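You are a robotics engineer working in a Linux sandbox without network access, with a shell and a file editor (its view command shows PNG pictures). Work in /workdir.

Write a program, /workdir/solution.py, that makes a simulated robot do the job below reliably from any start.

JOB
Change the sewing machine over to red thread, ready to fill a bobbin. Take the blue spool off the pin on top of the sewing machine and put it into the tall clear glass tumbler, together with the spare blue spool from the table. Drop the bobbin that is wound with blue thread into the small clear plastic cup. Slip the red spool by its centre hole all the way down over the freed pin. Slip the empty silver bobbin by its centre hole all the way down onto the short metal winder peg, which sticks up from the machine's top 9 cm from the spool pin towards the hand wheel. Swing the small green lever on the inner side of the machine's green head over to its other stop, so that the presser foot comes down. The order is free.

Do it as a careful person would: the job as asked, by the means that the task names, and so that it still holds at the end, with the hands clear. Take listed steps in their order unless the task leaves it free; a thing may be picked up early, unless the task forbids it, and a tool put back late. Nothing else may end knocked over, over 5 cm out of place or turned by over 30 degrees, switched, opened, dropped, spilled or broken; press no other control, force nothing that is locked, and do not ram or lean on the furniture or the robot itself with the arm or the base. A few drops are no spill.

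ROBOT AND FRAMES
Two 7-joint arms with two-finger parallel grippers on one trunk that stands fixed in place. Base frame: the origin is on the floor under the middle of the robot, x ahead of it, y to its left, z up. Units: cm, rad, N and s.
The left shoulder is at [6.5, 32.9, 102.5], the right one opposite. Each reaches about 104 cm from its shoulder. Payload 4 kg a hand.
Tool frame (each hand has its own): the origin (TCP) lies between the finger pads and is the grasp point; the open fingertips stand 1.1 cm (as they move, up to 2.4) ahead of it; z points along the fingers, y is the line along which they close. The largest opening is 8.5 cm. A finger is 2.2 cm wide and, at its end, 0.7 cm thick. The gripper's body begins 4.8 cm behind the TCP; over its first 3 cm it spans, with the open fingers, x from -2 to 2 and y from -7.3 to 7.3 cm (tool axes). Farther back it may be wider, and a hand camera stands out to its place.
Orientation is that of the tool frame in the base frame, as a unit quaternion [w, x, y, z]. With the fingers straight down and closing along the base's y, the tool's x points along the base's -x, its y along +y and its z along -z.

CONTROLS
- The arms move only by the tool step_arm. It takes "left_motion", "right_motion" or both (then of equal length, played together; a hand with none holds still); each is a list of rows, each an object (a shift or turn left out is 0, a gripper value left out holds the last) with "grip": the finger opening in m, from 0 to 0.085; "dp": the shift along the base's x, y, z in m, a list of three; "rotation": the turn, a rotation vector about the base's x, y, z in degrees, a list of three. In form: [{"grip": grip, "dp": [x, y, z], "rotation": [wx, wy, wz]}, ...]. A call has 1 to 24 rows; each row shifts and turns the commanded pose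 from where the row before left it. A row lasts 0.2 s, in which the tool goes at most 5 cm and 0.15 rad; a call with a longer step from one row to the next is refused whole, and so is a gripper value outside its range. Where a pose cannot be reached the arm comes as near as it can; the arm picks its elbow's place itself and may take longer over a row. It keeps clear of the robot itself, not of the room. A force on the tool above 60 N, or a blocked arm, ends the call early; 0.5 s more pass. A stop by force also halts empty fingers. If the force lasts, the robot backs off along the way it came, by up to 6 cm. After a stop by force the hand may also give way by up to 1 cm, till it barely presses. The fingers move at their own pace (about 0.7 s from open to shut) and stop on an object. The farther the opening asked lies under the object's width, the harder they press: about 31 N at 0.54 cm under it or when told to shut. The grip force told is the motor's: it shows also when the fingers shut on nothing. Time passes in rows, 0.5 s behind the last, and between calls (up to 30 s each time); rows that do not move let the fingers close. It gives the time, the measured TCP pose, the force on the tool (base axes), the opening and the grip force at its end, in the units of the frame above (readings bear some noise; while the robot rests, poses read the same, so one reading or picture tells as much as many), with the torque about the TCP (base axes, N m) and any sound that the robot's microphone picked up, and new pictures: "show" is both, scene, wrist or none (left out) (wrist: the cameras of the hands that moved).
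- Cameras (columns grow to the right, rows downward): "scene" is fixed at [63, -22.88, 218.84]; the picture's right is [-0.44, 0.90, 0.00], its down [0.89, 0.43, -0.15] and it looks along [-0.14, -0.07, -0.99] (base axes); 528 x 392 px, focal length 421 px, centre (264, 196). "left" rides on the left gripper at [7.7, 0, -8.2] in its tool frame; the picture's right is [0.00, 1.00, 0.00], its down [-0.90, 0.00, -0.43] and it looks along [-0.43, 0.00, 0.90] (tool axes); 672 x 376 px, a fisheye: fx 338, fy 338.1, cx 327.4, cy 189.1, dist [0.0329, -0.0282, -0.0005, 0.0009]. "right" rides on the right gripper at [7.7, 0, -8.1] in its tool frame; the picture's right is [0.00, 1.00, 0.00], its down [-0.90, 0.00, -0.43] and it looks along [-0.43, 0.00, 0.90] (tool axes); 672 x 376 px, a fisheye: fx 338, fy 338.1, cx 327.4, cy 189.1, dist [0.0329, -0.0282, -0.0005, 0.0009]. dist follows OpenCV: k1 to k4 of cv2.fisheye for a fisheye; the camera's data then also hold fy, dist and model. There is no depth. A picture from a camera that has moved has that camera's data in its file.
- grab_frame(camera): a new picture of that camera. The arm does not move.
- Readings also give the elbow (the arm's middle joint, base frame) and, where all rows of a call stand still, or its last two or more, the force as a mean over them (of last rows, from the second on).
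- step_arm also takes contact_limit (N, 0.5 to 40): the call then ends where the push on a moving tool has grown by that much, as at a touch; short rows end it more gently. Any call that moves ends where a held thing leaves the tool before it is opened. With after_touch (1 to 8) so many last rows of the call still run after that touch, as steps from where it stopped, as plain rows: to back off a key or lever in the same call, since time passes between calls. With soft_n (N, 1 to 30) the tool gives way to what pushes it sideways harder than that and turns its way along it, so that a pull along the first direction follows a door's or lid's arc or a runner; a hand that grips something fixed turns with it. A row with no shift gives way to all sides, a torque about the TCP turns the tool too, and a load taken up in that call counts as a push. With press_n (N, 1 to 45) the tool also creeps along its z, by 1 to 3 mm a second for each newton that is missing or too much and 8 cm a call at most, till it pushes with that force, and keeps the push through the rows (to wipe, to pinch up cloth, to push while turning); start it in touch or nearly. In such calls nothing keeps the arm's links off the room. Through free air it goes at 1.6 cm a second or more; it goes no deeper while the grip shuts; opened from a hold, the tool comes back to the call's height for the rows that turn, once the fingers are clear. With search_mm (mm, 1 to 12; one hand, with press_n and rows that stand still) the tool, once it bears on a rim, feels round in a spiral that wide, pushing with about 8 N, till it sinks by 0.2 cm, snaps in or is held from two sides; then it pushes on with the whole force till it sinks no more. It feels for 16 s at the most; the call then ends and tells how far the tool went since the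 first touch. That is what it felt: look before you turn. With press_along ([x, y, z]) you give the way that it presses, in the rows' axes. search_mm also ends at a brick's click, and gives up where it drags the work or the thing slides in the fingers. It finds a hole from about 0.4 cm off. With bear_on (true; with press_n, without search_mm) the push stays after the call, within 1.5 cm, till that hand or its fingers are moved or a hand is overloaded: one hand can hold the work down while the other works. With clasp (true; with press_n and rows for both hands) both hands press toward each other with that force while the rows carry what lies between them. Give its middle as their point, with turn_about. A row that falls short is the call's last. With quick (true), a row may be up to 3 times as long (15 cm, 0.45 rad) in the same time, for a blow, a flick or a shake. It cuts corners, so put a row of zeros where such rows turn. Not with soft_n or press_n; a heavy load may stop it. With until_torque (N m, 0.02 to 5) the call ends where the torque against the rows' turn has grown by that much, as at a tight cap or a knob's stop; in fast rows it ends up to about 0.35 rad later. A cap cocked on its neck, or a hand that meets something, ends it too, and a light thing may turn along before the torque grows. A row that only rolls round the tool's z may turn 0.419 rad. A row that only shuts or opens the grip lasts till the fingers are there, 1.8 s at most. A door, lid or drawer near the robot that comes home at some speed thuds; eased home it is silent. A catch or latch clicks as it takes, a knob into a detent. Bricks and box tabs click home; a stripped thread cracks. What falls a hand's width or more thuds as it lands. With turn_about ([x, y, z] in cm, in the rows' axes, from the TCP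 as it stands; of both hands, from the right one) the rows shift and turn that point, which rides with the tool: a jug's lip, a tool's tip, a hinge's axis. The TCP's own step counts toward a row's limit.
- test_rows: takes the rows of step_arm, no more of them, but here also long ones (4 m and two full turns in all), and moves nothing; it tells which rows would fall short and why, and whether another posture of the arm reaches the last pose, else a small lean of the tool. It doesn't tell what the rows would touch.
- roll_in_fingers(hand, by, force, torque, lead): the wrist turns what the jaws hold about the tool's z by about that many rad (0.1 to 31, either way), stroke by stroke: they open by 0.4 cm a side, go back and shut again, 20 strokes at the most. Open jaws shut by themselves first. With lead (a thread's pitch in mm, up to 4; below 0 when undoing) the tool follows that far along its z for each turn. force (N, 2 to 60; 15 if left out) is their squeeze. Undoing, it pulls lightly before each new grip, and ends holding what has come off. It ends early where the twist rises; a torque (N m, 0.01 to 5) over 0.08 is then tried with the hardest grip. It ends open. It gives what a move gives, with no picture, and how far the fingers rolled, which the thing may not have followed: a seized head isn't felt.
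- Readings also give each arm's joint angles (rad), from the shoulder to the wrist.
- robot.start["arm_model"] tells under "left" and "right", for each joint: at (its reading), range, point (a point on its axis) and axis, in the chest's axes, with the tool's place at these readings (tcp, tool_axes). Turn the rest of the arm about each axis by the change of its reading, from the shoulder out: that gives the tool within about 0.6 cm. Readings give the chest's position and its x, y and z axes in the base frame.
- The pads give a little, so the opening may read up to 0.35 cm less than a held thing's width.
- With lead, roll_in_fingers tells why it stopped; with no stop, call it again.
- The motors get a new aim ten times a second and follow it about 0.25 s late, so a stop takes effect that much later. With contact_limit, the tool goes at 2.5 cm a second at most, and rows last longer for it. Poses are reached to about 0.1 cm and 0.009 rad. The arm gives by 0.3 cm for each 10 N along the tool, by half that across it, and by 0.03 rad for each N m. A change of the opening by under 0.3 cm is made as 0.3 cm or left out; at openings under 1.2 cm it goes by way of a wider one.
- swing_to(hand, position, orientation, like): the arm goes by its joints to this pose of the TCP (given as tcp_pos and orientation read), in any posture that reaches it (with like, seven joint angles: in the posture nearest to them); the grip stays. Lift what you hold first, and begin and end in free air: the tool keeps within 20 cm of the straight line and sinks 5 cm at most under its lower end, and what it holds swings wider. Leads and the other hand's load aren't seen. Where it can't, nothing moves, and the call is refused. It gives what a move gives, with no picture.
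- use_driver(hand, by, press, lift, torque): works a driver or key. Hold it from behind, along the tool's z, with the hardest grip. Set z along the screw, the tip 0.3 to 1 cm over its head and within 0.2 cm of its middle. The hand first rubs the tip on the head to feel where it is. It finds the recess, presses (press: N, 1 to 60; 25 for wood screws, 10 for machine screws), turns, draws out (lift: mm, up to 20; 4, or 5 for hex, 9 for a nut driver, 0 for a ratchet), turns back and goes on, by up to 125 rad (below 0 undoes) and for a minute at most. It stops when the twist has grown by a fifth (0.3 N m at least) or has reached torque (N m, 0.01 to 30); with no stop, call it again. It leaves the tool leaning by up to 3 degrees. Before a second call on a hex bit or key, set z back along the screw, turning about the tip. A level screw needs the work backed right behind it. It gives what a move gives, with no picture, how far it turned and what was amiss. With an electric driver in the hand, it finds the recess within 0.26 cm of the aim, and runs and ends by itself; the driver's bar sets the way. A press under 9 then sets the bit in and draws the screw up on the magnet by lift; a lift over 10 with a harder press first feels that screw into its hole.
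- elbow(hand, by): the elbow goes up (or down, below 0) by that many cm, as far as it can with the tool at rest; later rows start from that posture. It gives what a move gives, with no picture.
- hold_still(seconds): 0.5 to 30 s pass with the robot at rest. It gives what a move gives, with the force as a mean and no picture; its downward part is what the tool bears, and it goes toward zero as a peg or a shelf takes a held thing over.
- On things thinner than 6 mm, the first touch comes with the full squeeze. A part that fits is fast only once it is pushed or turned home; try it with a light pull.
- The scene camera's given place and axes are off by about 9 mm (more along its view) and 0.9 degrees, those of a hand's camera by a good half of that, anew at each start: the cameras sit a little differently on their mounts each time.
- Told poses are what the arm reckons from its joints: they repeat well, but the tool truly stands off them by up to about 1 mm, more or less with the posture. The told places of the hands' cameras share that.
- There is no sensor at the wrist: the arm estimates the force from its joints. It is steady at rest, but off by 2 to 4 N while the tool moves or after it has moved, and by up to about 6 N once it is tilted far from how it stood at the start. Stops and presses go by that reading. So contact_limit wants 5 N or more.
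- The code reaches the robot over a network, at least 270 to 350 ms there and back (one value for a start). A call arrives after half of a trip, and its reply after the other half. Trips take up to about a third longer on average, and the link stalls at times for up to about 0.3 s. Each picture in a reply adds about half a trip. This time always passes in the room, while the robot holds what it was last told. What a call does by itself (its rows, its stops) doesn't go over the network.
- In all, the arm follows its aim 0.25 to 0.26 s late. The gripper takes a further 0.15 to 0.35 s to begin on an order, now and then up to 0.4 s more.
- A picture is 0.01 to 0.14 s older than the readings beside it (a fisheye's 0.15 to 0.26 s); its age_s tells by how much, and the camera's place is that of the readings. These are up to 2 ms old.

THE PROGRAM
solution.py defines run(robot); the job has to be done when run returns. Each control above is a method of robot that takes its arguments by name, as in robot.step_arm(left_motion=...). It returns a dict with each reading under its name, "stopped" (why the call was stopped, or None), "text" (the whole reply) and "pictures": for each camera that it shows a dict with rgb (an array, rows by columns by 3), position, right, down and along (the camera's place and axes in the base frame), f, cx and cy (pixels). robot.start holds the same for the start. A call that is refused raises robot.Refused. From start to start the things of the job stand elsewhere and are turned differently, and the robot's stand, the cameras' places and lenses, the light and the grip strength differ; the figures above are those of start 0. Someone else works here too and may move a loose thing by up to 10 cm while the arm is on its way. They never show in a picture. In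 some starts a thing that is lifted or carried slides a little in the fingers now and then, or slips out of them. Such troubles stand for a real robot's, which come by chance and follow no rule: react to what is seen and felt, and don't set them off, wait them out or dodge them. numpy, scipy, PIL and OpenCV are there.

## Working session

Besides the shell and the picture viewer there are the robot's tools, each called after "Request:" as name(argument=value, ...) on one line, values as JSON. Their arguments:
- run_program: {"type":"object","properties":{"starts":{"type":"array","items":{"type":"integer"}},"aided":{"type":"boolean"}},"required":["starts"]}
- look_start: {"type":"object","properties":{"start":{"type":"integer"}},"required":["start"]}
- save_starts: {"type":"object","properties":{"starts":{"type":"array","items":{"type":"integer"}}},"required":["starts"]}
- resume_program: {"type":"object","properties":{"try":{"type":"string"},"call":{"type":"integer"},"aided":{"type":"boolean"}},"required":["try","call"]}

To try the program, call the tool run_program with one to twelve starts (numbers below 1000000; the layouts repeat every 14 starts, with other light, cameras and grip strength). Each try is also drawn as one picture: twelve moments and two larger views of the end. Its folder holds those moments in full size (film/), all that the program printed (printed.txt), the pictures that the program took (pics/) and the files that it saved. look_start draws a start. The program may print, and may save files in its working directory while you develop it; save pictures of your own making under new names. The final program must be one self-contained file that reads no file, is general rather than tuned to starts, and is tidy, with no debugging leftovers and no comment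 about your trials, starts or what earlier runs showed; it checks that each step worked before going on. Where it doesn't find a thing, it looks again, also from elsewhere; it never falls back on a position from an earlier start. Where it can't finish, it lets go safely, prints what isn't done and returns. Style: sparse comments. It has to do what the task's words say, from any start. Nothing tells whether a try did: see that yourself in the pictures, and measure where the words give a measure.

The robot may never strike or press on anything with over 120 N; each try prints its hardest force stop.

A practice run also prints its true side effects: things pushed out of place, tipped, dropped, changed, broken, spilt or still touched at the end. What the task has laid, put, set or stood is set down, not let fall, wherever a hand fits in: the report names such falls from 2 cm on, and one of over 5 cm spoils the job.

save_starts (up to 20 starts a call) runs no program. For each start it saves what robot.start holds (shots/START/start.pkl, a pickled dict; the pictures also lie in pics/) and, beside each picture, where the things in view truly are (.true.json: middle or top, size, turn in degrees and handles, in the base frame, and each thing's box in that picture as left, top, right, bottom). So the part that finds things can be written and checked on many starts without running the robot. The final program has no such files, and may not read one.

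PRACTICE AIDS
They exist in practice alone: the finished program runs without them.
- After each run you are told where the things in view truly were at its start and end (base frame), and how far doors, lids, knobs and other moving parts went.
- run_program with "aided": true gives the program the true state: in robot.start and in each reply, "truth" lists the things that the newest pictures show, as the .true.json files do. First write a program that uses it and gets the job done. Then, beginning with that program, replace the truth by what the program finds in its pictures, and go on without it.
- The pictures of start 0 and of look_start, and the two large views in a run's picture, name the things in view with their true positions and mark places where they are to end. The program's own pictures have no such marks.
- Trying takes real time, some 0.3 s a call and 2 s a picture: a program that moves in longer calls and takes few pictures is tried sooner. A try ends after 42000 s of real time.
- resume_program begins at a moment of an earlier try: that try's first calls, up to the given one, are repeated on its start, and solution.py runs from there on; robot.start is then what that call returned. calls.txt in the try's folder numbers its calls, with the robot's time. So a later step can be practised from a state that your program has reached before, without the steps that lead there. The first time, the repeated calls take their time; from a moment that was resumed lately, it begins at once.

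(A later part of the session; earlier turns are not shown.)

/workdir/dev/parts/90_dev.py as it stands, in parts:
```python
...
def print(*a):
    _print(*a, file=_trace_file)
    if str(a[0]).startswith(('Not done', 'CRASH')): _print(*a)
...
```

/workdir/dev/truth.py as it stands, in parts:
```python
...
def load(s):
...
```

```bash
cd /workdir/runs; sed -n 58,100p 026_start45/trace.txt | cut -c1-210; echo ......; awk '/^mount_bobbin/,/^drop_bobbin/' 026_start40/trace.txt | cut -c1-200
```

```text
    pass_neighbour True cpu0.0
    creep False left [-0.01 -0.03 -0.01] lag [-0.01 -0.03 -0.01] F [1.1 1.5 2.1] cpu0.0
    let_go (array([ 39.46, -61.35,  82.9 ]), 3.39) cpu0.0
  [23] t131 <module>.run.stow r cpu0.1: tumbler[0.04 0.05] cup[0.03 0.04] red_spool[-0.   -0.01] blue_bobbin[0.04 0.02] empty_bobbin[ 0.07 -0.05] yaw 0.8
    count_spools (2, array([ 0.35,  1.49, -0.  ])) cpu0.0
mount_spool t 131.1
    choose ([('r', 45)], ('right', 45)) cpu0.2
pick red spool right tilt45 t 131.1
    reach right az -176 q [-0.04  0.58  0.49  1.78  0.17  1.49 -2.57] cpu1.4
  [24] t142 fetch.pick.approach r cpu0.4: red_spool[ 0.03 -0.05] yaw 0.8
  [25] t144 fetch.pick.approach r cpu0.4: red_spool[ 0.02 -0.03] yaw 0.8
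    feel False left [-0.01  0.03 -0.02] cpu0.0
    load[26] [-0.83 -0.06  1.85] pitch 45.0 change [ 0.02 -0.06  0.02] -0.0 op 2.97 err [-0.   -0.06 -0.  ] tilt 0 believed 0
   STOPPED stopped in row 6 (right hand): the held thing left the tool; the commanded pose is now the measured one t 154.6
   SOUND heard: thud t 154.6
Trouble: the red spool left the fingers
recover t 154.6
lose red spool t 154.6
mount_spool t 157.4
    reach right az -136 q [ 0.14  0.72  0.44  1.62  0.53  1.42 -2.32] cpu0.1
  [27] t160 locate.search.view r cpu0.7: empty_bobbin[ 0.06 -0.05] red_spool[ 0.07 -0.02] yaw 0.8
    choose ([('r', 45)], ('right', 45)) cpu0.2
pick red spool right tilt45 t 159.7
    reach right az -131 q [ 0.05  0.44  0.44  2.03  0.64  1.09 -2.31] cpu0.3
  [28] t165 fetch.pick.approach r cpu0.5: red_spool[ 0.08 -0.  ] yaw 0.8
  [29] t167 fetch.pick.approach r cpu0.5: red_spool[0.09 0.01] yaw 0.8
    feel False left [0.02 0.03 0.01] cpu0.0
    load[30] [-0.82 -0.06  1.85] pitch 45.0 change [ 0.03 -0.06  0.03] 0.0 op 3.04 err [ 0.03 -0.05  0.01] tilt 0 believed 0
    reach right az -121 q [-0.33  0.37  0.58  1.26  0.56  1.31 -1.32] cpu0.2
    load[31] [-0.81 -0.09  1.86] pitch 45.0 change [ 0.01 -0.03  0.01] 0.0 op 3.04 err [0.06 0.01 0.01] tilt 0 believed 0
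  [31] t180 mount_spool.thread.approach r cpu0.5: winder_peg[ 0.02 -0.07] spool_pin[0.11 0.04] yaw 0.8
    load[32] [-0.81 -0.03  1.86] pitch 45.0 change [0.   0.06 0.  ] 0.0 op 3.04 err [-0.01 -0.05 -0.05] tilt 0 believed 0
  [32] t182 mount_spool.thread.approach r cpu0.5: winder_peg[ 0.01 -0.01] yaw 0.8
find_hole [  0.34   0.6  117.89]  t 184.0
      tap [0.21 0.03 0.71] [ 1.1  0.7 -0.6]
    creep True left [-0.02  0.03  0.89] lag [-0.02  0.03  0.31] F [ 0.1 -0.4  6.9] cpu0.0
      tap [ 0.02 -0.04 -0.32] [ 0.6 -0.2  0.2]
      push 112.77 [ 0.   -0.02 -0.03] [0.  1.1 1. ]
      push 112.44 [ 0.   -0.01  0.03] [1.3 0.6 1.4]
      push 112.08 [-0.01  0.01  0.05] [0.2 0.3 2.2]
      push 111.63 [-0.02  0.01 -0.01] [-0.1  1.   2.4]
      push 111.29 [-0.01 -0.01  0.03] [ 1.2 -0.3  1.3]
      push 110.88 [0.   0.01 0.01] [0.9 0.1 0.7]
......
mount_bobbin t 201.5
    choose ([('r', 45)], ('right', 45)) cpu0.2
pick empty bobbin right tilt45 t 201.5
    reach right az -80 q [-1.82 -1.25 -1.47  1.68 -0.54  1.23 -1.11] cpu0.3
  [31] t207 fetch.pick.approach r cpu0.1: tumbler[-0.05 -0.03] cup[0.04 0.02] blue_bobbin[ 0.03 -0.01] empty_bobbin[ 0.02 -0.05] yaw 0.4
  [32] t209 fetch.pick.approach r cpu0.5: empty_bobbin[-0.01 -0.03] yaw 0.4
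    feel False left [ 0.01 -0.01  0.04] cpu0.0
    load[33] [-0.78  0.04  2.14] pitch 45.0 change [0.01 0.04 0.01] -0.0 op 2.01 err [-0.04 -0.05  0.03] tilt 0 believed 0
    reach right az -120 q [-2.44 -0.89 -1.37  1.34 -0.18  1.59 -1.16] cpu0.5
    load[34] [-0.79  0.02  2.14] pitch 45.0 change [-0.   -0.02 -0.  ] -0.0 op 2.01 err [-0.02  0.01  0.12] tilt 0 believed 0
  [34] t224 mount_bobbin.thread.approach r cpu0.5: winder_peg[-0.05 -0.06] yaw 0.4
    load[35] [-0.81  0.03  2.11] pitch 45.0 change [-0.03  0.   -0.03] 0.0 op 2.01 err [-0.05  0.    0.09] tilt 0 believed 0
  [35] t226 mount_bobbin.thread.approach r cpu0.4:  yaw 0.4
find_hole [ -8.11   2.82 113.89]  t 227.5
      tap [ 0.17 -0.03  0.73] [-1.4  0.3 -0.2]
    creep True left [-0.03  0.04  0.95] lag [-0.03  0.04  0.37] F [-2.5  0.6  8.5] cpu0.0
      tap [ 0.04 -0.02  0.02] [-1.5  0.3  7.3]
      tap [ 0.02 -0.01  0.02] [-1.6 -1.   5.8]
      tap [-0.   -0.03 -0.02] [-1.6 -1.2  6.4]
      tap [ 0.02  0.03 -0.17] [-2.1 -1.4  3.8]
      push 110.88 [ 0.08 -0.04  0.34] [-0.4  0.2  7.8]
      push 110.62 [ 0.08 -0.03  0.48] [-1.7  0.7 10.4]
      push 110.2 [ 0.05 -0.01  0.45] [-0.3  1.1 11. ]
      push 109.84 [0.05 0.01 0.49] [-0.9  2.1 11.5]
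      push 109.52 [ 0.06 -0.01  0.56] [-1.7  1.8 10.4]
      push 109.49 [0.06 0.01 0.92] [-2.   2.9 18.3]
    creep True left [0.06 0.01 4.08] lag [0.06 0.01 0.92] F [-2.   2.9 18.3] cpu0.0
    load[36] [-0.8   0.01  2.13] pitch 45.0 change [ 0.02 -0.02  0.02] 0.0 op 1.84 err [-0.04 -0.06  0.07] tilt 3 believed 1
    let_go (array([ 38.4 , -55.04, 109.45]), 2.64) cpu0.0
    reach right az -120 q [-2.38 -1.11 -1.35  1.12 -0.1   1.78 -1.25] cpu0.1
  [37] t265 thread.verify.view r cpu0.4:  yaw 0.4
    is_seated True cpu0.0
    verify True cpu0.5
drop_bobbin t 265.1
```

```bash
cd /workdir/dev; cat > e6.py <<'E'
from lib import *
for f in sorted(glob.glob('../runs/02[1-6]*/log.pkl')):
    L=pickle.load(open(f,'rb'))['log']; out=[]; last=None
    for k,e in enumerate(L):
        for t in e.get('truth') or []:
            if 'spindle' in t['name']:
                v={a:b for a,b in t.items() if a not in('box','centre','handles','pivot','axis','name','moves')}
                if v!=last: out.append((k,e['tag'].split('.')[-1],v)); last=v
    print(f[8:19],out[:5])
E
python3 e6.py | cut -c1-420; ls ../runs/026_start40; cat ../runs/026_start40/*.txt | grep -i spindle | head
```

```text
021_start15 [(0, 'survey', {'now': 0.0, 'shut_open': [0.0, 360.0]})]
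021_start18 [(0, 'survey', {'now': 0.0, 'shut_open': [0.0, 360.0]})]
021_start20 [(1, 'survey', {'now': 0.0, 'shut_open': [0.0, 360.0]})]
021_start24 [(0, 'survey', {'now': 0.0, 'shut_open': [0.0, 360.0]})]
021_start26 [(0, 'survey', {'now': 0.0, 'shut_open': [0.0, 360.0]})]
021_start27 [(0, 'survey', {'now': 0.0, 'shut_open': [0.0, 360.0]})]
022_start28 [(0, 'survey', {'now': 0.0, 'shut_open': [0.0, 360.0]}), (33, 'thread', {'now': 13.8, 'shut_open': [0.0, 360.0]})]
023_start28 [(0, 'survey', {'now': 0.0, 'shut_open': [0.0, 360.0]}), (37, 'thread', {'now': 2.4, 'shut_open': [0.0, 360.0]})]
024_start31 [(1, 'survey', {'now': 0.0, 'shut_open': [0.0, 360.0]}), (45, 'thread', {'now': -6.0, 'shut_open': [0.0, 360.0]}), (46, 'view', {'now': -5.9, 'shut_open': [0.0, 360.0]})]
025_start29 [(0, 'survey', {'now': 0.0, 'shut_open': [0.0, 360.0]}), (57, 'thread', {'now': 6.9, 'shut_open': [0.0, 360.0]}), (58, 'view', {'now': 7.0, 'shut_open': [0.0, 360.0]})]
025_start38 [(0, 'survey', {'now': 0.0, 'shut_open': [0.0, 360.0]}), (54, 'thread', {'now': -2.4, 'shut_open': [0.0, 360.0]}), (55, 'thread', {'now': -1.7, 'shut_open': [0.0, 360.0]}), (56, 'view', {'now': -1.6, 'shut_open': [0.0, 360.0]})]
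026_start40 [(0, 'survey', {'now': 0.0, 'shut_open': [0.0, 360.0]}), (36, 'thread', {'now': -21.0, 'shut_open': [0.0, 360.0]})]
026_start41 [(0, 'survey', {'now': 0.0, 'shut_open': [0.0, 360.0]}), (41, 'thread', {'now': 1.8, 'shut_open': [0.0, 360.0]}), (42, 'view', {'now': 1.9, 'shut_open': [0.0, 360.0]})]
026_start42 [(0, 'survey', {'now': 0.0, 'shut_open': [0.0, 360.0]})]
026_start43 [(0, 'survey', {'now': 0.0, 'shut_open': [0.0, 360.0]}), (35, 'thread', {'now': -9.7, 'shut_open': [0.0, 360.0]}), (36, 'view', {'now': -9.5, 'shut_open': [0.0, 360.0]}), (44, 'lower_foot', {'now': -9.4, 'shut_open': [0.0, 360.0]})]
026_start44 [(0, 'survey', {'now': 0.0, 'shut_open': [0.0, 360.0]}), (36, 'thread', {'now': -0.9, 'shut_open': [0.0, 360.0]}), (37, 'thread', {'now': -1.0, 'shut_open': [0.0, 360.0]})]
026_start45 [(0, 'survey', {'now': 0.0, 'shut_open': [0.0, 360.0]}), (40, 'thread', {'now': -3.9, 'shut_open': [0.0, 360.0]}), (41, 'view', {'now': -4.0, 'shut_open': [0.0, 360.0]})]
026_start46 [(0, 'survey', {'now': 0.0, 'shut_open': [0.0, 360.0]}), (37, 'thread', {'now': -0.3, 'shut_open': [0.0, 360.0]}), (38, 'view', {'now': -0.4, 'shut_open': [0.0, 360.0]})]
026_start47 [(0, 'survey', {'now': 0.0, 'shut_open': [0.0, 360.0]}), (37, 'thread', {'now': -5.8, 'shut_open': [0.0, 360.0]})]
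calls.txt
film.png
log.pkl
printed.txt
solution.py
trace.txt
```

Request:
run_program(starts=[42], aided=true)

```text
start 42: the program ran to its end; ended at 336 s after 199 calls; force stops 0; side effects: none; picture: runs/029_start42/film.png
truly, at the start (base frame, cm): thread spool middle [52.0, -52.0, 111.5], turned 90.0 degrees; tumbler middle [88.9, -18.0, 84.6], turned 84.0 degrees; thread spool middle [78.2, -22.9, 82.5], turned -9.0 degrees; bobbin middle [85.1, -26.9, 80.6], turned -78.0 degrees; dosing cup middle [93.6, -37.4, 82.6], turned -104.0 degrees; thread spool middle [46.3, -19.3, 82.5], turned 103.0 degrees; spool pin top [52.0, -52.0, 109.1], turned 180.0 degrees; bobbin middle [57.9, -20.8, 80.6], turned 95.0 degrees; bobbin winder top [43.5, -50.0, 109.4], turned 180.0 degrees; presser foot lever middle [64.7, -44.1, 97.7], turned to 50.0 degrees (shut 0.0, open 50.0); sewing machine plug middle [30.0, -78.7, 100.0], turned -180.0 degrees; sewing machine hand wheel middle [34.6, -50.0, 102.5], turned to -0.0 degrees (shut 0.0, open 360.0); bobbin winder spindle middle [43.5, -50.0, 109.7], turned to 0.0 degrees (shut 0.0, open 360.0); sewing machine cord middle [33.2, -71.4, 84.1]; bobbin winder slider middle [46.8, -47.1, 109.8], slid to 0.0 (shut 0.0, open 2.0); thread spool middle [46.1, -76.6, 130.5], turned -169.0 degrees
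truly, at the end (base frame, cm): thread spool middle [90.4, -18.0, 83.7], turned 175.0 degrees; tumbler middle [88.9, -18.0, 84.6], turned 84.0 degrees; thread spool middle [87.3, -18.1, 83.7], turned 41.0 degrees; bobbin middle [93.6, -37.4, 81.0], turned -89.0 degrees; dosing cup middle [93.6, -37.4, 82.6], turned -104.0 degrees; thread spool middle [52.0, -52.0, 111.5], turned 96.0 degrees; spool pin top [52.0, -52.0, 109.1], turned -180.0 degrees; bobbin middle [43.5, -50.0, 110.0], turned 91.0 degrees; bobbin winder top [43.5, -50.0, 109.4], turned 180.0 degrees; presser foot lever middle [64.7, -44.2, 96.0], turned to -0.0 degrees (shut 0.0, open 50.0); sewing machine plug middle [30.0, -78.7, 100.0], turned -180.0 degrees; sewing machine hand wheel middle [34.6, -50.0, 102.5], turned to 0.0 degrees (shut 0.0, open 360.0); bobbin winder spindle middle [43.5, -50.0, 109.7], turned to -0.2 degrees (shut 0.0, open 360.0); sewing machine cord middle [33.2, -71.4, 84.1]; bobbin winder slider middle [46.8, -47.1, 109.8], slid to 0.0 (shut 0.0, open 2.0); thread spool middle [46.1, -76.6, 130.5], turned -169.0 degrees
truly, parts that move: presser foot lever turns from 0 (shut) to 50 (open) degrees: 50 at the start, -0 to 50 on the way, -0 at the end; sewing machine hand wheel turns from 0 (shut) to 360 (open) degrees: -0 at the start, -0 to -0 on the way, 0 at the end; bobbin winder spindle turns from 0 (shut) to 360 (open) degrees: 0 at the start, -0.2 to 0.6 on the way, -0.2 at the end; bobbin winder slider slides from 0 (shut) to 20 (open) mm: 0 at the start, 0 to 0 on the way, 0 at the end; sewing machine speed dial turns from 0 (shut) to 110 (open) degrees: 55 at the start, 55 to 55 on the way, 55 at the end; sewing machine power switch turns from 0 (shut) to 50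 (open) degrees: -0 at the start, -0 to -0 on the way, -0 at the end; sewing machine run button slides from 0 (shut) to 3 (open) mm: -0 at the start, -0 to -0 on the way, -0 at the end; needle drawer slides from 0 (shut) to 336 (open) mm: 0 at the start, 0 to 0 on the way, 0 at the end
```

Request:
run_program(starts=[48,49,50,51,52,53,54,55,119,125,105,59], aided=true)

```text
start 48: the program ran to its end; ended at 366 s after 216 calls; force stops 0; side effects: none; picture: runs/030_start48/film.png
truly, at the start (base frame, cm): thread spool middle [87.0, 27.0, 111.5], turned 180.0 degrees; tumbler middle [53.0, 40.7, 84.6], turned 85.0 degrees; thread spool middle [62.7, 58.5, 82.5], turned 3.0 degrees; bobbin middle [66.8, 65.1, 80.6], turned 83.0 degrees; dosing cup middle [73.1, 67.9, 82.6], turned -119.0 degrees; thread spool middle [58.6, 26.8, 82.5], turned -163.0 degrees; spool pin top [87.0, 27.0, 109.1], turned -90.0 degrees; bobbin middle [59.1, 33.7, 80.6], turned -144.0 degrees; bobbin winder top [85.0, 18.5, 109.4], turned -90.0 degrees; presser foot lever middle [79.1, 39.7, 97.7], turned to 50.0 degrees (shut 0.0, open 50.0); sewing machine speed dial middle [76.9, 17.5, 99.0], turned to 55.0 degrees (shut 0.0, open 110.0); sewing machine run button middle [78.1, 46.0, 98.5], slid to -0.0 (shut 0.0, open 0.3)
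truly, at the end (base frame, cm): thread spool middle [53.3, 39.3, 83.7], turned 96.0 degrees; tumbler middle [53.0, 40.7, 84.6], turned 85.0 degrees; thread spool middle [52.8, 42.2, 83.7], turned -25.0 degrees; bobbin middle [73.1, 67.5, 81.0], turned 96.0 degrees; dosing cup middle [73.1, 67.9, 82.6], turned -119.0 degrees; thread spool middle [87.0, 27.1, 111.5], turned -70.0 degrees; spool pin top [87.0, 27.0, 109.1], turned -90.0 degrees; bobbin middle [85.0, 18.5, 110.0], turned -165.0 degrees; bobbin winder top [85.0, 18.5, 109.4], turned -83.0 degrees; presser foot lever middle [79.2, 39.7, 96.0], turned to -0.0 degrees (shut 0.0, open 50.0); sewing machine speed dial middle [76.9, 17.5, 99.0], turned to 55.0 degrees (shut 0.0, open 110.0); sewing machine run button middle [78.1, 46.0, 98.5], slid to -0.0 (shut 0.0, open 0.3)
truly, parts that move: presser foot lever turns from 0 (shut) to 50 (open) degrees: 50 at the start, -0 to 50 on the way, -0 at the end; sewing machine speed dial turns from 0 (shut) to 110 (open) degrees: 55 at the start, 55 to 55 on the way, 55 at the end; sewing machine run button slides from 0 (shut) to 3 (open) mm: -0 at the start, -0 to -0 on the way, -0 at the end; bobbin winder slider slides from 0 (shut) to 20 (open) mm: 0 at the start, 0 to 0 on the way, 0 at the end; bobbin winder spindle turns from 0 (shut) to 360 (open) degrees: 0 at the start, -0.7 to 6.9 on the way, 6.9 at the end; sewing machine hand wheel turns from 0 (shut) to 360 (open) degrees: -0 at the start, -0 to -0 on the way, 0 at the end; bobbin cover slides from 0 (shut) to 36 (open) mm: 0 at the start, 0 to 0 on the way, 0 at the end; sewing machine needle bar slides from 0 (shut) to 14 (open) mm: -0 at the start, -0 to -0 on the way, -0 at the end

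start 49: the program ran to its end; ended at 355 s after 205 calls; force stops 0; side effects: none; picture: runs/030_start49/film.png
truly, at the start (base frame, cm): thread spool middle [46.0, 77.1, 111.5], turned -135.0 degrees; tumbler middle [13.9, 66.4, 84.6], turned 39.0 degrees; thread spool middle [8.3, 75.0, 82.5], turned -147.0 degrees; bobbin middle [4.7, 84.6, 80.6], turned -107.0 degrees; dosing cup middle [-1.8, 75.0, 82.6], turned 14.0 degrees; thread spool middle [24.5, 56.7, 82.5], turned 173.0 degrees; spool pin top [46.0, 77.1, 109.1], turned -45.0 degrees; bobbin middle [16.8, 56.4, 80.6], turned 165.0 degrees; bobbin winder top [50.6, 69.6, 109.4], turned -45.0 degrees; presser foot lever middle [31.4, 80.5, 97.7], turned to 50.0 degrees (shut 0.0, open 50.0); sewing machine run button middle [26.3, 84.2, 98.5], slid to -0.0 (shut 0.0, open 0.3); bobbin winder slider middle [46.2, 69.9, 109.8], slid to 0.0 (shut 0.0, open 2.0); sewing machine speed dial middle [45.5, 63.2, 99.0], turned to 55.0 degrees (shut 0.0, open 110.0); bobbin cover middle [26.7, 84.0, 87.6], slid to 0.0 (shut 0.0, open 3.6); sewing machine middle [35.2, 79.0, 96.7], turned -45.0 degrees; bobbin winder spindle middle [50.6, 69.6, 109.7], turned to 0.0 degrees (shut 0.0, open 360.0)
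truly, at the end (base frame, cm): thread spool middle [12.6, 65.5, 83.7], turned 23.0 degrees; tumbler middle [13.9, 66.4, 84.6], turned 39.0 degrees; thread spool middle [15.1, 67.5, 83.7], turned -144.0 degrees; dosing cup middle [-1.8, 75.0, 82.6], turned 14.0 degrees; thread spool middle [46.0, 77.1, 111.5], turned 123.0 degrees; spool pin top [46.0, 77.1, 109.1], turned -45.0 degrees; bobbin middle [50.6, 69.6, 110.0], turned 105.0 degrees; bobbin winder top [50.6, 69.6, 109.4], turned -69.0 degrees; presser foot lever middle [31.5, 80.6, 96.0], turned to -0.0 degrees (shut 0.0, open 50.0); sewing machine run button middle [26.3, 84.2, 98.5], slid to -0.0 (shut 0.0, open 0.3); bobbin winder slider middle [46.2, 69.9, 109.8], slid to 0.0 (shut 0.0, open 2.0); sewing machine speed dial middle [45.5, 63.2, 99.0], turned to 55.0 degrees (shut 0.0, open 110.0); bobbin cover middle [26.7, 84.0, 87.6], slid to 0.0 (shut 0.0, open 3.6); sewing machine middle [35.2, 79.0, 96.7], turned -45.0 degrees; bobbin winder spindle middle [50.6, 69.6, 109.7], turned to -23.7 degrees (shut 0.0, open 360.0); sewing machine power switch middle [47.7, 61.1, 90.5], turned to -0.0 degrees (shut 0.0, open 50.0)
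truly, parts that move: presser foot lever turns from 0 (shut) to 50 (open) degrees: 50 at the start, -0 to 50 on the way, -0 at the end; sewing machine run button slides from 0 (shut) to 3 (open) mm: -0 at the start, -0 to -0 on the way, -0 at the end; bobbin winder slider slides from 0 (shut) to 20 (open) mm: 0 at the start, 0 to 0 on the way, 0 at the end; sewing machine speed dial turns from 0 (shut) to 110 (open) degrees: 55 at the start, 55 to 55 on the way, 55 at the end; bobbin cover slides from 0 (shut) to 36 (open) mm: 0 at the start, 0 to 0 on the way, 0 at the end; bobbin winder spindle turns from 0 (shut) to 360 (open) degrees: 0 at the start, -23.8 to 0 on the way, -23.7 at the end; sewing machine hand wheel turns from 0 (shut) to 360 (open) degrees: -0 at the start, -0 to -0 on the way, 0 at the end; sewing machine power switch turns from 0 (shut) to 50 (open) degrees: -0 at the start, -0 to -0 on the way, -0 at the end

start 50: the program ran to its end; ended at 367 s after 214 calls; force stops 0; side effects: none; picture: runs/030_start50/film.png
truly, at the start (base frame, cm): thread spool middle [12.0, -92.0, 111.5], turned 90.0 degrees; tumbler middle [29.2, -58.9, 84.6], turned 178.0 degrees; thread spool middle [40.1, -63.0, 82.5], turned -115.0 degrees; bobbin middle [45.0, -68.3, 80.6], turned -1.0 degrees; dosing cup middle [52.4, -68.5, 82.6], turned 57.0 degrees; thread spool middle [10.5, -64.2, 82.5], turned 152.0 degrees; spool pin top [12.0, -92.0, 109.1], turned 180.0 degrees; bobbin middle [19.2, -62.3, 80.6], turned -15.0 degrees; bobbin winder top [3.5, -90.0, 109.4], turned 180.0 degrees; presser foot lever middle [24.7, -84.1, 97.7], turned to 50.0 degrees (shut 0.0, open 50.0); bobbin winder slider middle [6.8, -87.1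, 109.8], slid to 0.0 (shut 0.0, open 2.0); sewing machine speed dial middle [2.5, -81.9, 99.0], turned to 55.0 degrees (shut 0.0, open 110.0); bobbin winder spindle middle [3.5, -90.0, 109.7], turned to 0.0 degrees (shut 0.0, open 360.0); sewing machine hand wheel middle [-5.4, -90.0, 102.5], turned to -0.0 degrees (shut 0.0, open 360.0); sewing machine power switch middle [-0.5, -81.9, 90.5], turned to -0.0 degrees (shut 0.0, open 50.0); sewing machine middle [21.0, -85.8, 96.7], turned 180.0 degrees
truly, at the end (base frame, cm): thread spool middle [27.6, -59.2, 83.7], turned 17.0 degrees; tumbler middle [29.2, -58.9, 84.6], turned 178.0 degrees; thread spool middle [30.7, -58.5, 83.7], turned -145.0 degrees; dosing cup middle [52.4, -68.5, 82.6], turned 57.0 degrees; thread spool middle [12.1, -92.0, 111.5], turned -158.0 degrees; spool pin top [12.0, -92.0, 109.1], turned 180.0 degrees; bobbin middle [3.5, -90.0, 110.0], turned -74.0 degrees; bobbin winder top [3.5, -90.0, 109.4], turned -178.0 degrees; presser foot lever middle [24.7, -84.2, 96.0], turned to -0.0 degrees (shut 0.0, open 50.0); bobbin winder slider middle [6.8, -87.1, 109.8], slid to 0.0 (shut 0.0, open 2.0); sewing machine speed dial middle [2.5, -81.9, 99.0], turned to 55.0 degrees (shut 0.0, open 110.0); bobbin winder spindle middle [3.5, -90.0, 109.7], turned to 2.1 degrees (shut 0.0, open 360.0); sewing machine hand wheel middle [-5.4, -90.0, 102.5], turned to 0.0 degrees (shut 0.0, open 360.0); sewing machine power switch middle [-0.5, -81.9, 90.5], turned to -0.0 degrees (shut 0.0, open 50.0); sewing machine middle [21.0, -85.8, 96.7], turned 180.0 degrees; thimble middle [-10.0, -60.0, 81.0], turned 90.0 degrees
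truly, parts that move: presser foot lever turns from 0 (shut) to 50 (open) degrees: 50 at the start, -0 to 50 on the way, -0 at the end; bobbin winder slider slides from 0 (shut) to 20 (open) mm: 0 at the start, 0 to 0 on the way, 0 at the end; sewing machine speed dial turns from 0 (shut) to 110 (open) degrees: 55 at the start, 55 to 55 on the way, 55 at the end; bobbin winder spindle turns from 0 (shut) to 360 (open) degrees: 0 at the start, -2 to 2.3 on the way, 2.1 at the end; sewing machine hand wheel turns from 0 (shut) to 360 (open) degrees: -0 at the start, -0 to -0 on the way, 0 at the end; sewing machine power switch turns from 0 (shut) to 50 (open) degrees: -0 at the start, -0 to -0 on the way, -0 at the end; sewing machine run button slides from 0 (shut) to 3 (open) mm: -0 at the start, -0 to -0 on the way, -0 at the end; bobbin cover slides from 0 (shut) to 36 (open) mm: 0 at the start, 0 to 0 on the way, 0 at the end

start 51: the program ran to its end; ended at 382 s after 220 calls; force stops 0; side effects: none; picture: runs/030_start51/film.png
truly, at the start (base frame, cm): thread spool middle [57.0, -57.0, 111.5], turned 90.0 degrees; tumbler middle [67.5, -25.2, 84.6], turned 85.0 degrees; thread spool middle [82.1, -20.3, 82.5], turned -95.0 degrees; bobbin middle [91.1, -32.7, 80.6], turned 154.0 degrees; dosing cup middle [93.5, -24.2, 82.6], turned 66.0 degrees; thread spool middle [57.6, -34.5, 82.5], turned -27.0 degrees; spool pin top [57.0, -57.0, 109.1], turned 180.0 degrees; bobbin middle [60.5, -27.0, 80.6], turned 9.0 degrees; bobbin winder top [48.5, -55.0, 109.4], turned 180.0 degrees; presser foot lever middle [69.7, -49.1, 97.7], turned to 50.0 degrees (shut 0.0, open 50.0); sewing machine hand wheel middle [39.6, -55.0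, 102.5], turned to -0.0 degrees (shut 0.0, open 360.0); sewing machine plug middle [35.0, -83.7, 100.0], turned -180.0 degrees; bobbin winder spindle middle [48.5, -55.0, 109.7], turned to 0.0 degrees (shut 0.0, open 360.0); sewing machine cord middle [38.2, -76.4, 84.1]; bobbin winder slider middle [51.8, -52.1, 109.8], slid to 0.0 (shut 0.0, open 2.0); sewing machine speed dial middle [47.5, -46.9, 99.0], turned to 55.0 degrees (shut 0.0, open 110.0)
truly, at the end (base frame, cm): thread spool middle [68.6, -26.4, 83.7], turned 72.0 degrees; tumbler middle [67.5, -25.2, 84.6], turned 85.0 degrees; thread spool middle [66.4, -24.0, 83.7], turned -140.0 degrees; bobbin middle [93.8, -24.1, 81.0], turned 164.0 degrees; dosing cup middle [93.5, -24.2, 82.6], turned 66.0 degrees; thread spool middle [57.1, -57.0, 111.5], turned -16.0 degrees; spool pin top [57.0, -57.0, 109.1], turned -180.0 degrees; bobbin middle [48.5, -55.0, 110.0], turned -15.0 degrees; bobbin winder top [48.5, -55.0, 109.4], turned -178.0 degrees; presser foot lever middle [69.7, -49.2, 96.0], turned to -0.0 degrees (shut 0.0, open 50.0); sewing machine hand wheel middle [39.6, -55.0, 102.5], turned to 0.0 degrees (shut 0.0, open 360.0); sewing machine plug middle [35.0, -83.7, 100.0], turned -180.0 degrees; sewing machine cord middle [38.2, -76.4, 84.1]; bobbin winder slider middle [51.8, -52.1, 109.8], slid to 0.0 (shut 0.0, open 2.0); sewing machine speed dial middle [47.5, -46.9, 99.0], turned to 55.0 degrees (shut 0.0, open 110.0); sewing machine power switch middle [44.5, -46.9, 90.5], turned to -0.0 degrees (shut 0.0, open 50.0)
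truly, parts that move: presser foot lever turns from 0 (shut) to 50 (open) degrees: 50 at the start, -0 to 50 on the way, -0 at the end; sewing machine hand wheel turns from 0 (shut) to 360 (open) degrees: -0 at the start, -0 to -0 on the way, 0 at the end; bobbin winder spindle turns from 0 (shut) to 360 (open) degrees: 0 at the start, 0 to 2.3 on the way, 2 at the end; bobbin winder slider slides from 0 (shut) to 20 (open) mm: 0 at the start, 0 to 0 on the way, 0 at the end; sewing machine speed dial turns from 0 (shut) to 110 (open) degrees: 55 at the start, 55 to 55 on the way, 55 at the end; sewing machine power switch turns from 0 (shut) to 50 (open) degrees: -0 at the start, -0 to -0 on the way, -0 at the end; needle drawer slides from 0 (shut) to 336 (open) mm: 0 at the start, 0 to 0 on the way, 0 at the end; sewing machine run button slides from 0 (shut) to 3 (open) mm: -0 at the start, -0 to -0 on the way, -0 at the end

start 52: the program ran to its end; ended at 414 s after 235 calls; force stops 0; side effects: none; picture: runs/030_start52/film.png
truly, at the start (base frame, cm): thread spool middle [80.6, -14.1, 111.5], turned 135.0 degrees; tumbler middle [68.7, 15.4, 84.6], turned 153.0 degrees; thread spool middle [76.5, 30.8, 82.5], turned -54.0 degrees; bobbin middle [88.4, 29.4, 80.6], turned -130.0 degrees; dosing cup middle [99.0, 26.2, 82.6], turned 51.0 degrees; thread spool middle [51.5, 3.0, 82.5], turned -108.0 degrees; spool pin top [80.6, -14.1, 109.1], turned -135.0 degrees; bobbin middle [63.6, 5.6, 80.6], turned -4.0 degrees; bobbin winder top [73.2, -18.7, 109.4], turned -135.0 degrees; presser foot lever middle [84.0, 0.4, 97.7], turned to 50.0 degrees (shut 0.0, open 50.0); sewing machine hand wheel middle [66.9, -25.1, 102.5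], turned to -0.0 degrees (shut 0.0, open 360.0); sewing machine speed dial middle [66.7, -13.7, 99.0], turned to 55.0 degrees (shut 0.0, open 110.0); bobbin winder spindle middle [73.2, -18.7, 109.7], turned to 0.0 degrees (shut 0.0, open 360.0); sewing machine power switch middle [64.6, -15.8, 90.5], turned to -0.0 degrees (shut 0.0, open 50.0); bobbin winder slider middle [73.5, -14.4, 109.8], slid to 0.0 (shut 0.0, open 2.0); thimble middle [42.4, -7.1, 81.0], turned 135.0 degrees
truly, at the end (base frame, cm): thread spool middle [75.8, 14.8, 83.7], turned -107.0 degrees; tumbler middle [74.7, 16.0, 84.6], turned 153.0 degrees; thread spool middle [73.6, 17.2, 83.7], turned -43.0 degrees; bobbin middle [99.3, 27.2, 81.0], turned 177.0 degrees; dosing cup middle [99.1, 26.1, 82.6], turned 51.0 degrees; thread spool middle [80.5, -14.2, 111.5], turned -25.0 degrees; spool pin top [80.6, -14.1, 109.1], turned -135.0 degrees; bobbin middle [73.2, -18.7, 110.0], turned -11.0 degrees; bobbin winder top [73.2, -18.7, 109.4], turned -139.0 degrees; presser foot lever middle [84.1, 0.4, 96.0], turned to -0.0 degrees (shut 0.0, open 50.0); sewing machine hand wheel middle [66.9, -25.1, 102.5], turned to 0.0 degrees (shut 0.0, open 360.0); sewing machine speed dial middle [66.7, -13.7, 99.0], turned to 55.0 degrees (shut 0.0, open 110.0); bobbin winder spindle middle [73.2, -18.7, 109.7], turned to -4.2 degrees (shut 0.0, open 360.0); sewing machine power switch middle [64.6, -15.8, 90.5], turned to -0.0 degrees (shut 0.0, open 50.0); bobbin winder slider middle [73.5, -14.4, 109.8], slid to 0.0 (shut 0.0, open 2.0); thimble middle [42.4, -7.1, 81.0], turned 135.0 degrees
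truly, parts that move: presser foot lever turns from 0 (shut) to 50 (open) degrees: 50 at the start, -0 to 50 on the way, -0 at the end; sewing machine hand wheel turns from 0 (shut) to 360 (open) degrees: -0 at the start, -0 to -0 on the way, 0 at the end; sewing machine speed dial turns from 0 (shut) to 110 (open) degrees: 55 at the start, 55 to 55 on the way, 55 at the end; bobbin winder spindle turns from 0 (shut) to 360 (open) degrees: 0 at the start, -4.2 to 0.1 on the way, -4.2 at the end; sewing machine power switch turns from 0 (shut) to 50 (open) degrees: -0 at the start, -0 to -0 on the way, -0 at the end; bobbin winder slider slides from 0 (shut) to 20 (open) mm: 0 at the start, 0 to 0 on the way, 0 at the end; bobbin cover slides from 0 (shut) to 36 (open) mm: 0 at the start, 0 to 0 on the way, 0 at the end; sewing machine run button slides from 0 (shut) to 3 (open) mm: -0 at the start, -0 to -0 on the way, -0 at the end

start 53: the program ran to its end; ended at 370 s after 209 calls; force stops 0; side effects: none; picture: runs/030_start53/film.png
truly, at the start (base frame, cm): thread spool middle [73.5, -14.1, 111.5], turned 135.0 degrees; tumbler middle [71.7, 33.9, 84.6], turned -149.0 degrees; thread spool middle [73.6, 21.6, 82.5], turned -148.0 degrees; bobbin middle [81.5, 25.7, 80.6], turned -144.0 degrees; dosing cup middle [85.8, 33.9, 82.6], turned -71.0 degrees; thread spool middle [48.3, 8.8, 82.5], turned -40.0 degrees; spool pin top [73.5, -14.1, 109.1], turned -135.0 degrees; bobbin middle [58.8, 10.7, 80.6], turned 119.0 degrees; bobbin winder top [66.1, -18.7, 109.4], turned -135.0 degrees; presser foot lever middle [76.9, 0.4, 97.7], turned to 50.0 degrees (shut 0.0, open 50.0); sewing machine hand wheel middle [59.8, -25.1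, 102.5], turned to -0.0 degrees (shut 0.0, open 360.0); bobbin winder spindle middle [66.1, -18.7, 109.7], turned to 0.0 degrees (shut 0.0, open 360.0); bobbin winder slider middle [66.4, -14.4, 109.8], slid to 0.0 (shut 0.0, open 2.0); sewing machine speed dial middle [59.6, -13.7, 99.0], turned to 55.0 degrees (shut 0.0, open 110.0); sewing machine power switch middle [57.6, -15.8, 90.5], turned to -0.0 degrees (shut 0.0, open 50.0); sewing machine plug middle [76.9, -48.6, 100.0], turned -135.0 degrees
truly, at the end (base frame, cm): thread spool middle [73.0, 34.8, 83.7], turned -143.0 degrees; tumbler middle [71.8, 33.9, 84.6], turned -150.0 degrees; thread spool middle [70.6, 32.8, 83.7], turned -133.0 degrees; bobbin middle [86.0, 32.7, 81.3], turned -165.0 degrees; dosing cup middle [85.8, 33.9, 82.6], turned -71.0 degrees; thread spool middle [73.5, -14.1, 111.5], turned -130.0 degrees; spool pin top [73.5, -14.1, 109.1], turned -135.0 degrees; bobbin middle [66.1, -18.7, 110.0], turned 90.0 degrees; bobbin winder top [66.1, -18.7, 109.4], turned -129.0 degrees; presser foot lever middle [77.0, 0.4, 96.0], turned to -0.0 degrees (shut 0.0, open 50.0); sewing machine hand wheel middle [59.8, -25.1, 102.5], turned to 0.0 degrees (shut 0.0, open 360.0); bobbin winder spindle middle [66.1, -18.7, 109.7], turned to 6.0 degrees (shut 0.0, open 360.0); bobbin winder slider middle [66.4, -14.4, 109.8], slid to 0.0 (shut 0.0, open 2.0); sewing machine speed dial middle [59.6, -13.7, 99.0], turned to 55.0 degrees (shut 0.0, open 110.0); sewing machine power switch middle [57.6, -15.8, 90.5], turned to -0.0 degrees (shut 0.0, open 50.0); sewing machine plug middle [76.9, -48.6, 100.0], turned -135.0 degrees
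truly, parts that move: presser foot lever turns from 0 (shut) to 50 (open) degrees: 50 at the start, -0 to 50 on the way, -0 at the end; sewing machine hand wheel turns from 0 (shut) to 360 (open) degrees: -0 at the start, -0 to -0 on the way, 0 at the end; bobbin winder spindle turns from 0 (shut) to 360 (open) degrees: 0 at the start, 0 to 6.4 on the way, 6 at the end; bobbin winder slider slides from 0 (shut) to 20 (open) mm: 0 at the start, 0 to 0 on the way, 0 at the end; sewing machine speed dial turns from 0 (shut) to 110 (open) degrees: 55 at the start, 55 to 55 on the way, 55 at the end; sewing machine power switch turns from 0 (shut) to 50 (open) degrees: -0 at the start, -0 to -0 on the way, -0 at the end; sewing machine run button slides from 0 (shut) to 3 (open) mm: -0 at the start, -0 to -0 on the way, -0 at the end; bobbin cover slides from 0 (shut) to 36 (open) mm: 0 at the start, 0 to 0 on the way, 0 at the end

start 54: the program ran to its end; ended at 352 s after 208 calls; force stops 0; side effects: none; picture: runs/030_start54/film.png
truly, at the start (base frame, cm): thread spool middle [47.0, -57.0, 111.5], turned 90.0 degrees; tumbler middle [60.5, -25.3, 84.6], turned 138.0 degrees; thread spool middle [74.6, -29.0, 82.5], turned -88.0 degrees; bobbin middle [78.9, -32.8, 80.6], turned 112.0 degrees; dosing cup middle [86.8, -39.4, 82.6], turned 63.0 degrees; thread spool middle [40.7, -26.5, 82.5], turned -130.0 degrees; spool pin top [47.0, -57.0, 109.1], turned 180.0 degrees; bobbin middle [49.0, -33.7, 80.6], turned 115.0 degrees; bobbin winder top [38.5, -55.0, 109.4], turned 180.0 degrees; presser foot lever middle [59.7, -49.1, 97.7], turned to 50.0 degrees (shut 0.0, open 50.0); sewing machine hand wheel middle [29.6, -55.0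, 102.5], turned to -0.0 degrees (shut 0.0, open 360.0); sewing machine plug middle [25.0, -83.7, 100.0], turned -180.0 degrees; bobbin winder spindle middle [38.5, -55.0, 109.7], turned to 0.0 degrees (shut 0.0, open 360.0); bobbin winder slider middle [41.8, -52.1, 109.8], slid to 0.0 (shut 0.0, open 2.0); sewing machine speed dial middle [37.5, -46.9, 99.0], turned to 55.0 degrees (shut 0.0, open 110.0); sewing machine cord middle [28.2, -76.4, 84.1]
truly, at the end (base frame, cm): thread spool middle [61.0, -26.8, 83.7], turned 63.0 degrees; tumbler middle [60.5, -25.3, 84.6], turned 139.0 degrees; thread spool middle [60.1, -23.8, 83.7], turned -135.0 degrees; bobbin middle [86.5, -39.9, 81.3], turned 99.0 degrees; dosing cup middle [86.8, -39.4, 82.6], turned 63.0 degrees; thread spool middle [47.1, -57.0, 111.5], turned -125.0 degrees; spool pin top [47.0, -57.0, 109.1], turned -180.0 degrees; bobbin middle [38.5, -55.0, 110.0], turned 90.0 degrees; bobbin winder top [38.5, -55.0, 109.4], turned 175.0 degrees; presser foot lever middle [59.7, -49.2, 96.0], turned to -0.0 degrees (shut 0.0, open 50.0); sewing machine hand wheel middle [29.6, -55.0, 102.5], turned to -0.0 degrees (shut 0.0, open 360.0); sewing machine plug middle [25.0, -83.7, 100.0], turned -180.0 degrees; bobbin winder slider middle [41.8, -52.1, 109.8], slid to 0.0 (shut 0.0, open 2.0); sewing machine speed dial middle [37.5, -46.9, 99.0], turned to 55.0 degrees (shut 0.0, open 110.0); sewing machine cord middle [28.2, -76.4, 84.1]; sewing machine power switch middle [34.5, -46.9, 90.5], turned to -0.0 degrees (shut 0.0, open 50.0)
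truly, parts that move: presser foot lever turns from 0 (shut) to 50 (open) degrees: 50 at the start, -0 to 50 on the way, -0 at the end; sewing machine hand wheel turns from 0 (shut) to 360 (open) degrees: -0 at the start, -0 to -0 on the way, -0 at the end; bobbin winder spindle turns from 0 (shut) to 360 (open) degrees: 0 at the start, -4.9 to 1.3 on the way, -4.5 at the end; bobbin winder slider slides from 0 (shut) to 20 (open) mm: 0 at the start, 0 to 0 on the way, 0 at the end; sewing machine speed dial turns from 0 (shut) to 110 (open) degrees: 55 at the start, 55 to 55 on the way, 55 at the end; sewing machine power switch turns from 0 (shut) to 50 (open) degrees: -0 at the start, -0 to -0 on the way, -0 at the end; needle drawer slides from 0 (shut) to 336 (open) mm: 0 at the start, 0 to 0 on the way, 0 at the end; sewing machine run button slides from 0 (shut) to 3 (open) mm: -0 at the start, -0 to -0 on the way, -0 at the end

start 55: the program ran to its end; ended at 388 s after 209 calls; force stops 0; side effects: none; picture: runs/030_start55/film.png
truly, at the start (base frame, cm): thread spool middle [87.7, -21.2, 111.5], turned 135.0 degrees; tumbler middle [75.9, 14.1, 84.6], turned 149.0 degrees; thread spool middle [85.5, 18.6, 82.5], turned 148.0 degrees; bobbin middle [97.6, 19.4, 80.6], turned -147.0 degrees; dosing cup middle [89.9, 27.0, 82.6], turned -93.0 degrees; thread spool middle [61.8, -2.7, 82.5], turned 63.0 degrees; spool pin top [87.7, -21.2, 109.1], turned -135.0 degrees; bobbin middle [72.8, -1.0, 80.6], turned -108.0 degrees; bobbin winder top [80.3, -25.8, 109.4], turned -135.0 degrees; presser foot lever middle [91.1, -6.6, 97.7], turned to 50.0 degrees (shut 0.0, open 50.0); sewing machine hand wheel middle [73.9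, -32.1, 102.5], turned to -0.0 degrees (shut 0.0, open 360.0); thimble middle [49.5, -14.1, 81.0], turned 135.0 degrees; sewing machine speed dial middle [73.8, -20.8, 99.0], turned to 55.0 degrees (shut 0.0, open 110.0); sewing machine power switch middle [71.7, -22.9, 90.5], turned to -0.0 degrees (shut 0.0, open 50.0); bobbin winder spindle middle [80.3, -25.8, 109.7], turned to 0.0 degrees (shut 0.0, open 360.0); bobbin winder slider middle [80.5, -21.4, 109.8], slid to 0.0 (shut 0.0, open 2.0)
truly, at the end (base frame, cm): thread spool middle [77.2, 14.6, 83.7], turned 135.0 degrees; tumbler middle [75.9, 14.1, 84.6], turned 149.0 degrees; thread spool middle [74.4, 13.7, 83.7], turned 161.0 degrees; dosing cup middle [89.9, 27.0, 82.6], turned -93.0 degrees; thread spool middle [87.7, -21.3, 111.5], turned 64.0 degrees; spool pin top [87.7, -21.2, 109.1], turned -135.0 degrees; bobbin middle [80.2, -25.8, 110.0], turned -105.0 degrees; bobbin winder top [80.3, -25.8, 109.4], turned -138.0 degrees; presser foot lever middle [91.2, -6.7, 96.0], turned to -0.0 degrees (shut 0.0, open 50.0); sewing machine hand wheel middle [73.9, -32.1, 102.5], turned to 0.0 degrees (shut 0.0, open 360.0); thimble middle [49.5, -14.1, 81.0], turned 135.0 degrees; sewing machine speed dial middle [73.8, -20.8, 99.0], turned to 55.0 degrees (shut 0.0, open 110.0); sewing machine power switch middle [71.7, -22.9, 90.5], turned to -0.0 degrees (shut 0.0, open 50.0); bobbin winder spindle middle [80.3, -25.8, 109.7], turned to -2.9 degrees (shut 0.0, open 360.0); bobbin winder slider middle [80.5, -21.4, 109.8], slid to 0.0 (shut 0.0, open 2.0)
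truly, parts that move: presser foot lever turns from 0 (shut) to 50 (open) degrees: 50 at the start, -0 to 50 on the way, -0 at the end; sewing machine hand wheel turns from 0 (shut) to 360 (open) degrees: -0 at the start, -0 to -0 on the way, 0 at the end; sewing machine speed dial turns from 0 (shut) to 110 (open) degrees: 55 at the start, 55 to 55 on the way, 55 at the end; sewing machine power switch turns from 0 (shut) to 50 (open) degrees: -0 at the start, -0 to -0 on the way, -0 at the end; bobbin winder spindle turns from 0 (shut) to 360 (open) degrees: 0 at the start, -2.9 to 0 on the way, -2.9 at the end; bobbin winder slider slides from 0 (shut) to 20 (open) mm: 0 at the start, 0 to 0 on the way, 0 at the end; sewing machine run button slides from 0 (shut) to 3 (open) mm: -0 at the start, -0 to -0 on the way, -0 at the end; bobbin cover slides from 0 (shut) to 36 (open) mm: 0 at the start, 0 to 0 on the way, 0 at the end

start 119: the program ran to its end; ended at 348 s after 194 calls; force stops 0; side effects: none; picture: runs/030_start119/film.png
truly, at the start (base frame, cm): thread spool middle [46.0, 77.1, 111.5], turned -135.0 degrees; tumbler middle [13.9, 66.4, 84.6], turned 39.0 degrees; thread spool middle [8.3, 75.0, 82.5], turned -147.0 degrees; bobbin middle [4.7, 84.6, 80.6], turned -107.0 degrees; dosing cup middle [-1.8, 75.0, 82.6], turned 14.0 degrees; thread spool middle [24.5, 56.7, 82.5], turned 173.0 degrees; spool pin top [46.0, 77.1, 109.1], turned -45.0 degrees; bobbin middle [16.8, 56.4, 80.6], turned 165.0 degrees; bobbin winder top [50.6, 69.6, 109.4], turned -45.0 degrees; presser foot lever middle [31.4, 80.5, 97.7], turned to 50.0 degrees (shut 0.0, open 50.0); sewing machine run button middle [26.3, 84.2, 98.5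], slid to -0.0 (shut 0.0, open 0.3); bobbin winder slider middle [46.2, 69.9, 109.8], slid to 0.0 (shut 0.0, open 2.0); sewing machine speed dial middle [45.5, 63.2, 99.0], turned to 55.0 degrees (shut 0.0, open 110.0); bobbin cover middle [26.7, 84.0, 87.6], slid to 0.0 (shut 0.0, open 3.6); sewing machine middle [35.2, 79.0, 96.7], turned -45.0 degrees; bobbin winder spindle middle [50.6, 69.6, 109.7], turned to 0.0 degrees (shut 0.0, open 360.0)
truly, at the end (base frame, cm): thread spool middle [12.3, 66.9, 83.7], turned -28.0 degrees; tumbler middle [13.9, 66.4, 84.6], turned 39.0 degrees; thread spool middle [15.6, 65.9, 83.7], turned -134.0 degrees; dosing cup middle [-1.8, 75.0, 82.6], turned 14.0 degrees; thread spool middle [46.0, 77.1, 111.5], turned 123.0 degrees; spool pin top [46.0, 77.1, 109.1], turned -45.0 degrees; bobbin middle [50.6, 69.7, 110.0], turned 105.0 degrees; bobbin winder top [50.6, 69.6, 109.4], turned -39.0 degrees; presser foot lever middle [31.5, 80.6, 96.0], turned to -0.0 degrees (shut 0.0, open 50.0); sewing machine run button middle [26.3, 84.2, 98.5], slid to -0.0 (shut 0.0, open 0.3); bobbin winder slider middle [46.2, 69.9, 109.8], slid to 0.0 (shut 0.0, open 2.0); sewing machine speed dial middle [45.5, 63.2, 99.0], turned to 55.0 degrees (shut 0.0, open 110.0); bobbin cover middle [26.7, 84.0, 87.6], slid to 0.0 (shut 0.0, open 3.6); sewing machine middle [35.2, 79.0, 96.7], turned -45.0 degrees; bobbin winder spindle middle [50.6, 69.6, 109.7], turned to 5.7 degrees (shut 0.0, open 360.0); sewing machine power switch middle [47.7, 61.1, 90.5], turned to -0.0 degrees (shut 0.0, open 50.0)
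truly, parts that move: presser foot lever turns from 0 (shut) to 50 (open) degrees: 50 at the start, -0 to 50 on the way, -0 at the end; sewing machine run button slides from 0 (shut) to 3 (open) mm: -0 at the start, -0 to -0 on the way, -0 at the end; bobbin winder slider slides from 0 (shut) to 20 (open) mm: 0 at the start, 0 to 0 on the way, 0 at the end; sewing machine speed dial turns from 0 (shut) to 110 (open) degrees: 55 at the start, 55 to 55 on the way, 55 at the end; bobbin cover slides from 0 (shut) to 36 (open) mm: 0 at the start, 0 to 0 on the way, 0 at the end; bobbin winder spindle turns from 0 (shut) to 360 (open) degrees: 0 at the start, 0 to 7.2 on the way, 5.7 at the end; sewing machine hand wheel turns from 0 (shut) to 360 (open) degrees: -0 at the start, -0 to -0 on the way, 0 at the end; sewing machine power switch turns from 0 (shut) to 50 (open) degrees: -0 at the start, -0 to -0 on the way, -0 at the end

start 125: the program ran to its end; ended at 383 s after 204 calls; force stops 0; side effects: none; picture: runs/030_start125/film.png
truly, at the start (base frame, cm): thread spool middle [87.7, -21.2, 111.5], turned 135.0 degrees; tumbler middle [75.9, 14.1, 84.6], turned 149.0 degrees; thread spool middle [85.5, 18.6, 82.5], turned 148.0 degrees; bobbin middle [97.6, 19.4, 80.6], turned -147.0 degrees; dosing cup middle [89.9, 27.0, 82.6], turned -93.0 degrees; thread spool middle [61.8, -2.7, 82.5], turned 63.0 degrees; spool pin top [87.7, -21.2, 109.1], turned -135.0 degrees; bobbin middle [72.8, -1.0, 80.6], turned -108.0 degrees; bobbin winder top [80.3, -25.8, 109.4], turned -135.0 degrees; presser foot lever middle [91.1, -6.6, 97.7], turned to 50.0 degrees (shut 0.0, open 50.0); sewing machine hand wheel middle [73.9, -32.1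, 102.5], turned to -0.0 degrees (shut 0.0, open 360.0); sewing machine speed dial middle [73.8, -20.8, 99.0], turned to 55.0 degrees (shut 0.0, open 110.0); bobbin winder spindle middle [80.3, -25.8, 109.7], turned to 0.0 degrees (shut 0.0, open 360.0); sewing machine power switch middle [71.7, -22.9, 90.5], turned to -0.0 degrees (shut 0.0, open 50.0); bobbin winder slider middle [80.5, -21.4, 109.8], slid to 0.0 (shut 0.0, open 2.0); thimble middle [49.5, -14.1, 81.0], turned 135.0 degrees
truly, at the end (base frame, cm): thread spool middle [77.4, 14.6, 83.7], turned 132.0 degrees; tumbler middle [75.8, 14.2, 84.6], turned 149.0 degrees; thread spool middle [74.1, 14.5, 83.7], turned 133.0 degrees; bobbin middle [91.0, 26.6, 81.3], turned 139.0 degrees; dosing cup middle [90.0, 27.0, 82.6], turned -93.0 degrees; thread spool middle [87.7, -21.3, 111.5], turned 59.0 degrees; spool pin top [87.7, -21.2, 109.1], turned -135.0 degrees; bobbin middle [80.3, -25.8, 110.0], turned -120.0 degrees; bobbin winder top [80.3, -25.8, 109.4], turned -134.0 degrees; presser foot lever middle [91.2, -6.7, 96.0], turned to -0.0 degrees (shut 0.0, open 50.0); sewing machine hand wheel middle [73.9, -32.1, 102.5], turned to 0.0 degrees (shut 0.0, open 360.0); sewing machine speed dial middle [73.8, -20.8, 99.0], turned to 55.0 degrees (shut 0.0, open 110.0); bobbin winder spindle middle [80.3, -25.8, 109.7], turned to 1.4 degrees (shut 0.0, open 360.0); sewing machine power switch middle [71.7, -22.9, 90.5], turned to -0.0 degrees (shut 0.0, open 50.0); bobbin winder slider middle [80.5, -21.4, 109.8], slid to 0.0 (shut 0.0, open 2.0); thimble middle [49.5, -14.1, 81.0], turned 135.0 degrees
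truly, parts that move: presser foot lever turns from 0 (shut) to 50 (open) degrees: 50 at the start, -0 to 50 on the way, -0 at the end; sewing machine hand wheel turns from 0 (shut) to 360 (open) degrees: -0 at the start, -0 to -0 on the way, 0 at the end; sewing machine speed dial turns from 0 (shut) to 110 (open) degrees: 55 at the start, 55 to 55 on the way, 55 at the end; bobbin winder spindle turns from 0 (shut) to 360 (open) degrees: 0 at the start, -0.3 to 1.5 on the way, 1.4 at the end; sewing machine power switch turns from 0 (shut) to 50 (open) degrees: -0 at the start, -0 to -0 on the way, -0 at the end; bobbin winder slider slides from 0 (shut) to 20 (open) mm: 0 at the start, 0 to 0 on the way, 0 at the end; needle drawer slides from 0 (shut) to 336 (open) mm: 0 at the start, 0 to 0 on the way, 0 at the end; sewing machine run button slides from 0 (shut) to 3 (open) mm: -0 at the start, -0 to -0 on the way, -0 at the end

start 105: the program ran to its end; ended at 341 s after 191 calls; force stops 0; side effects: none; picture: runs/030_start105/film.png
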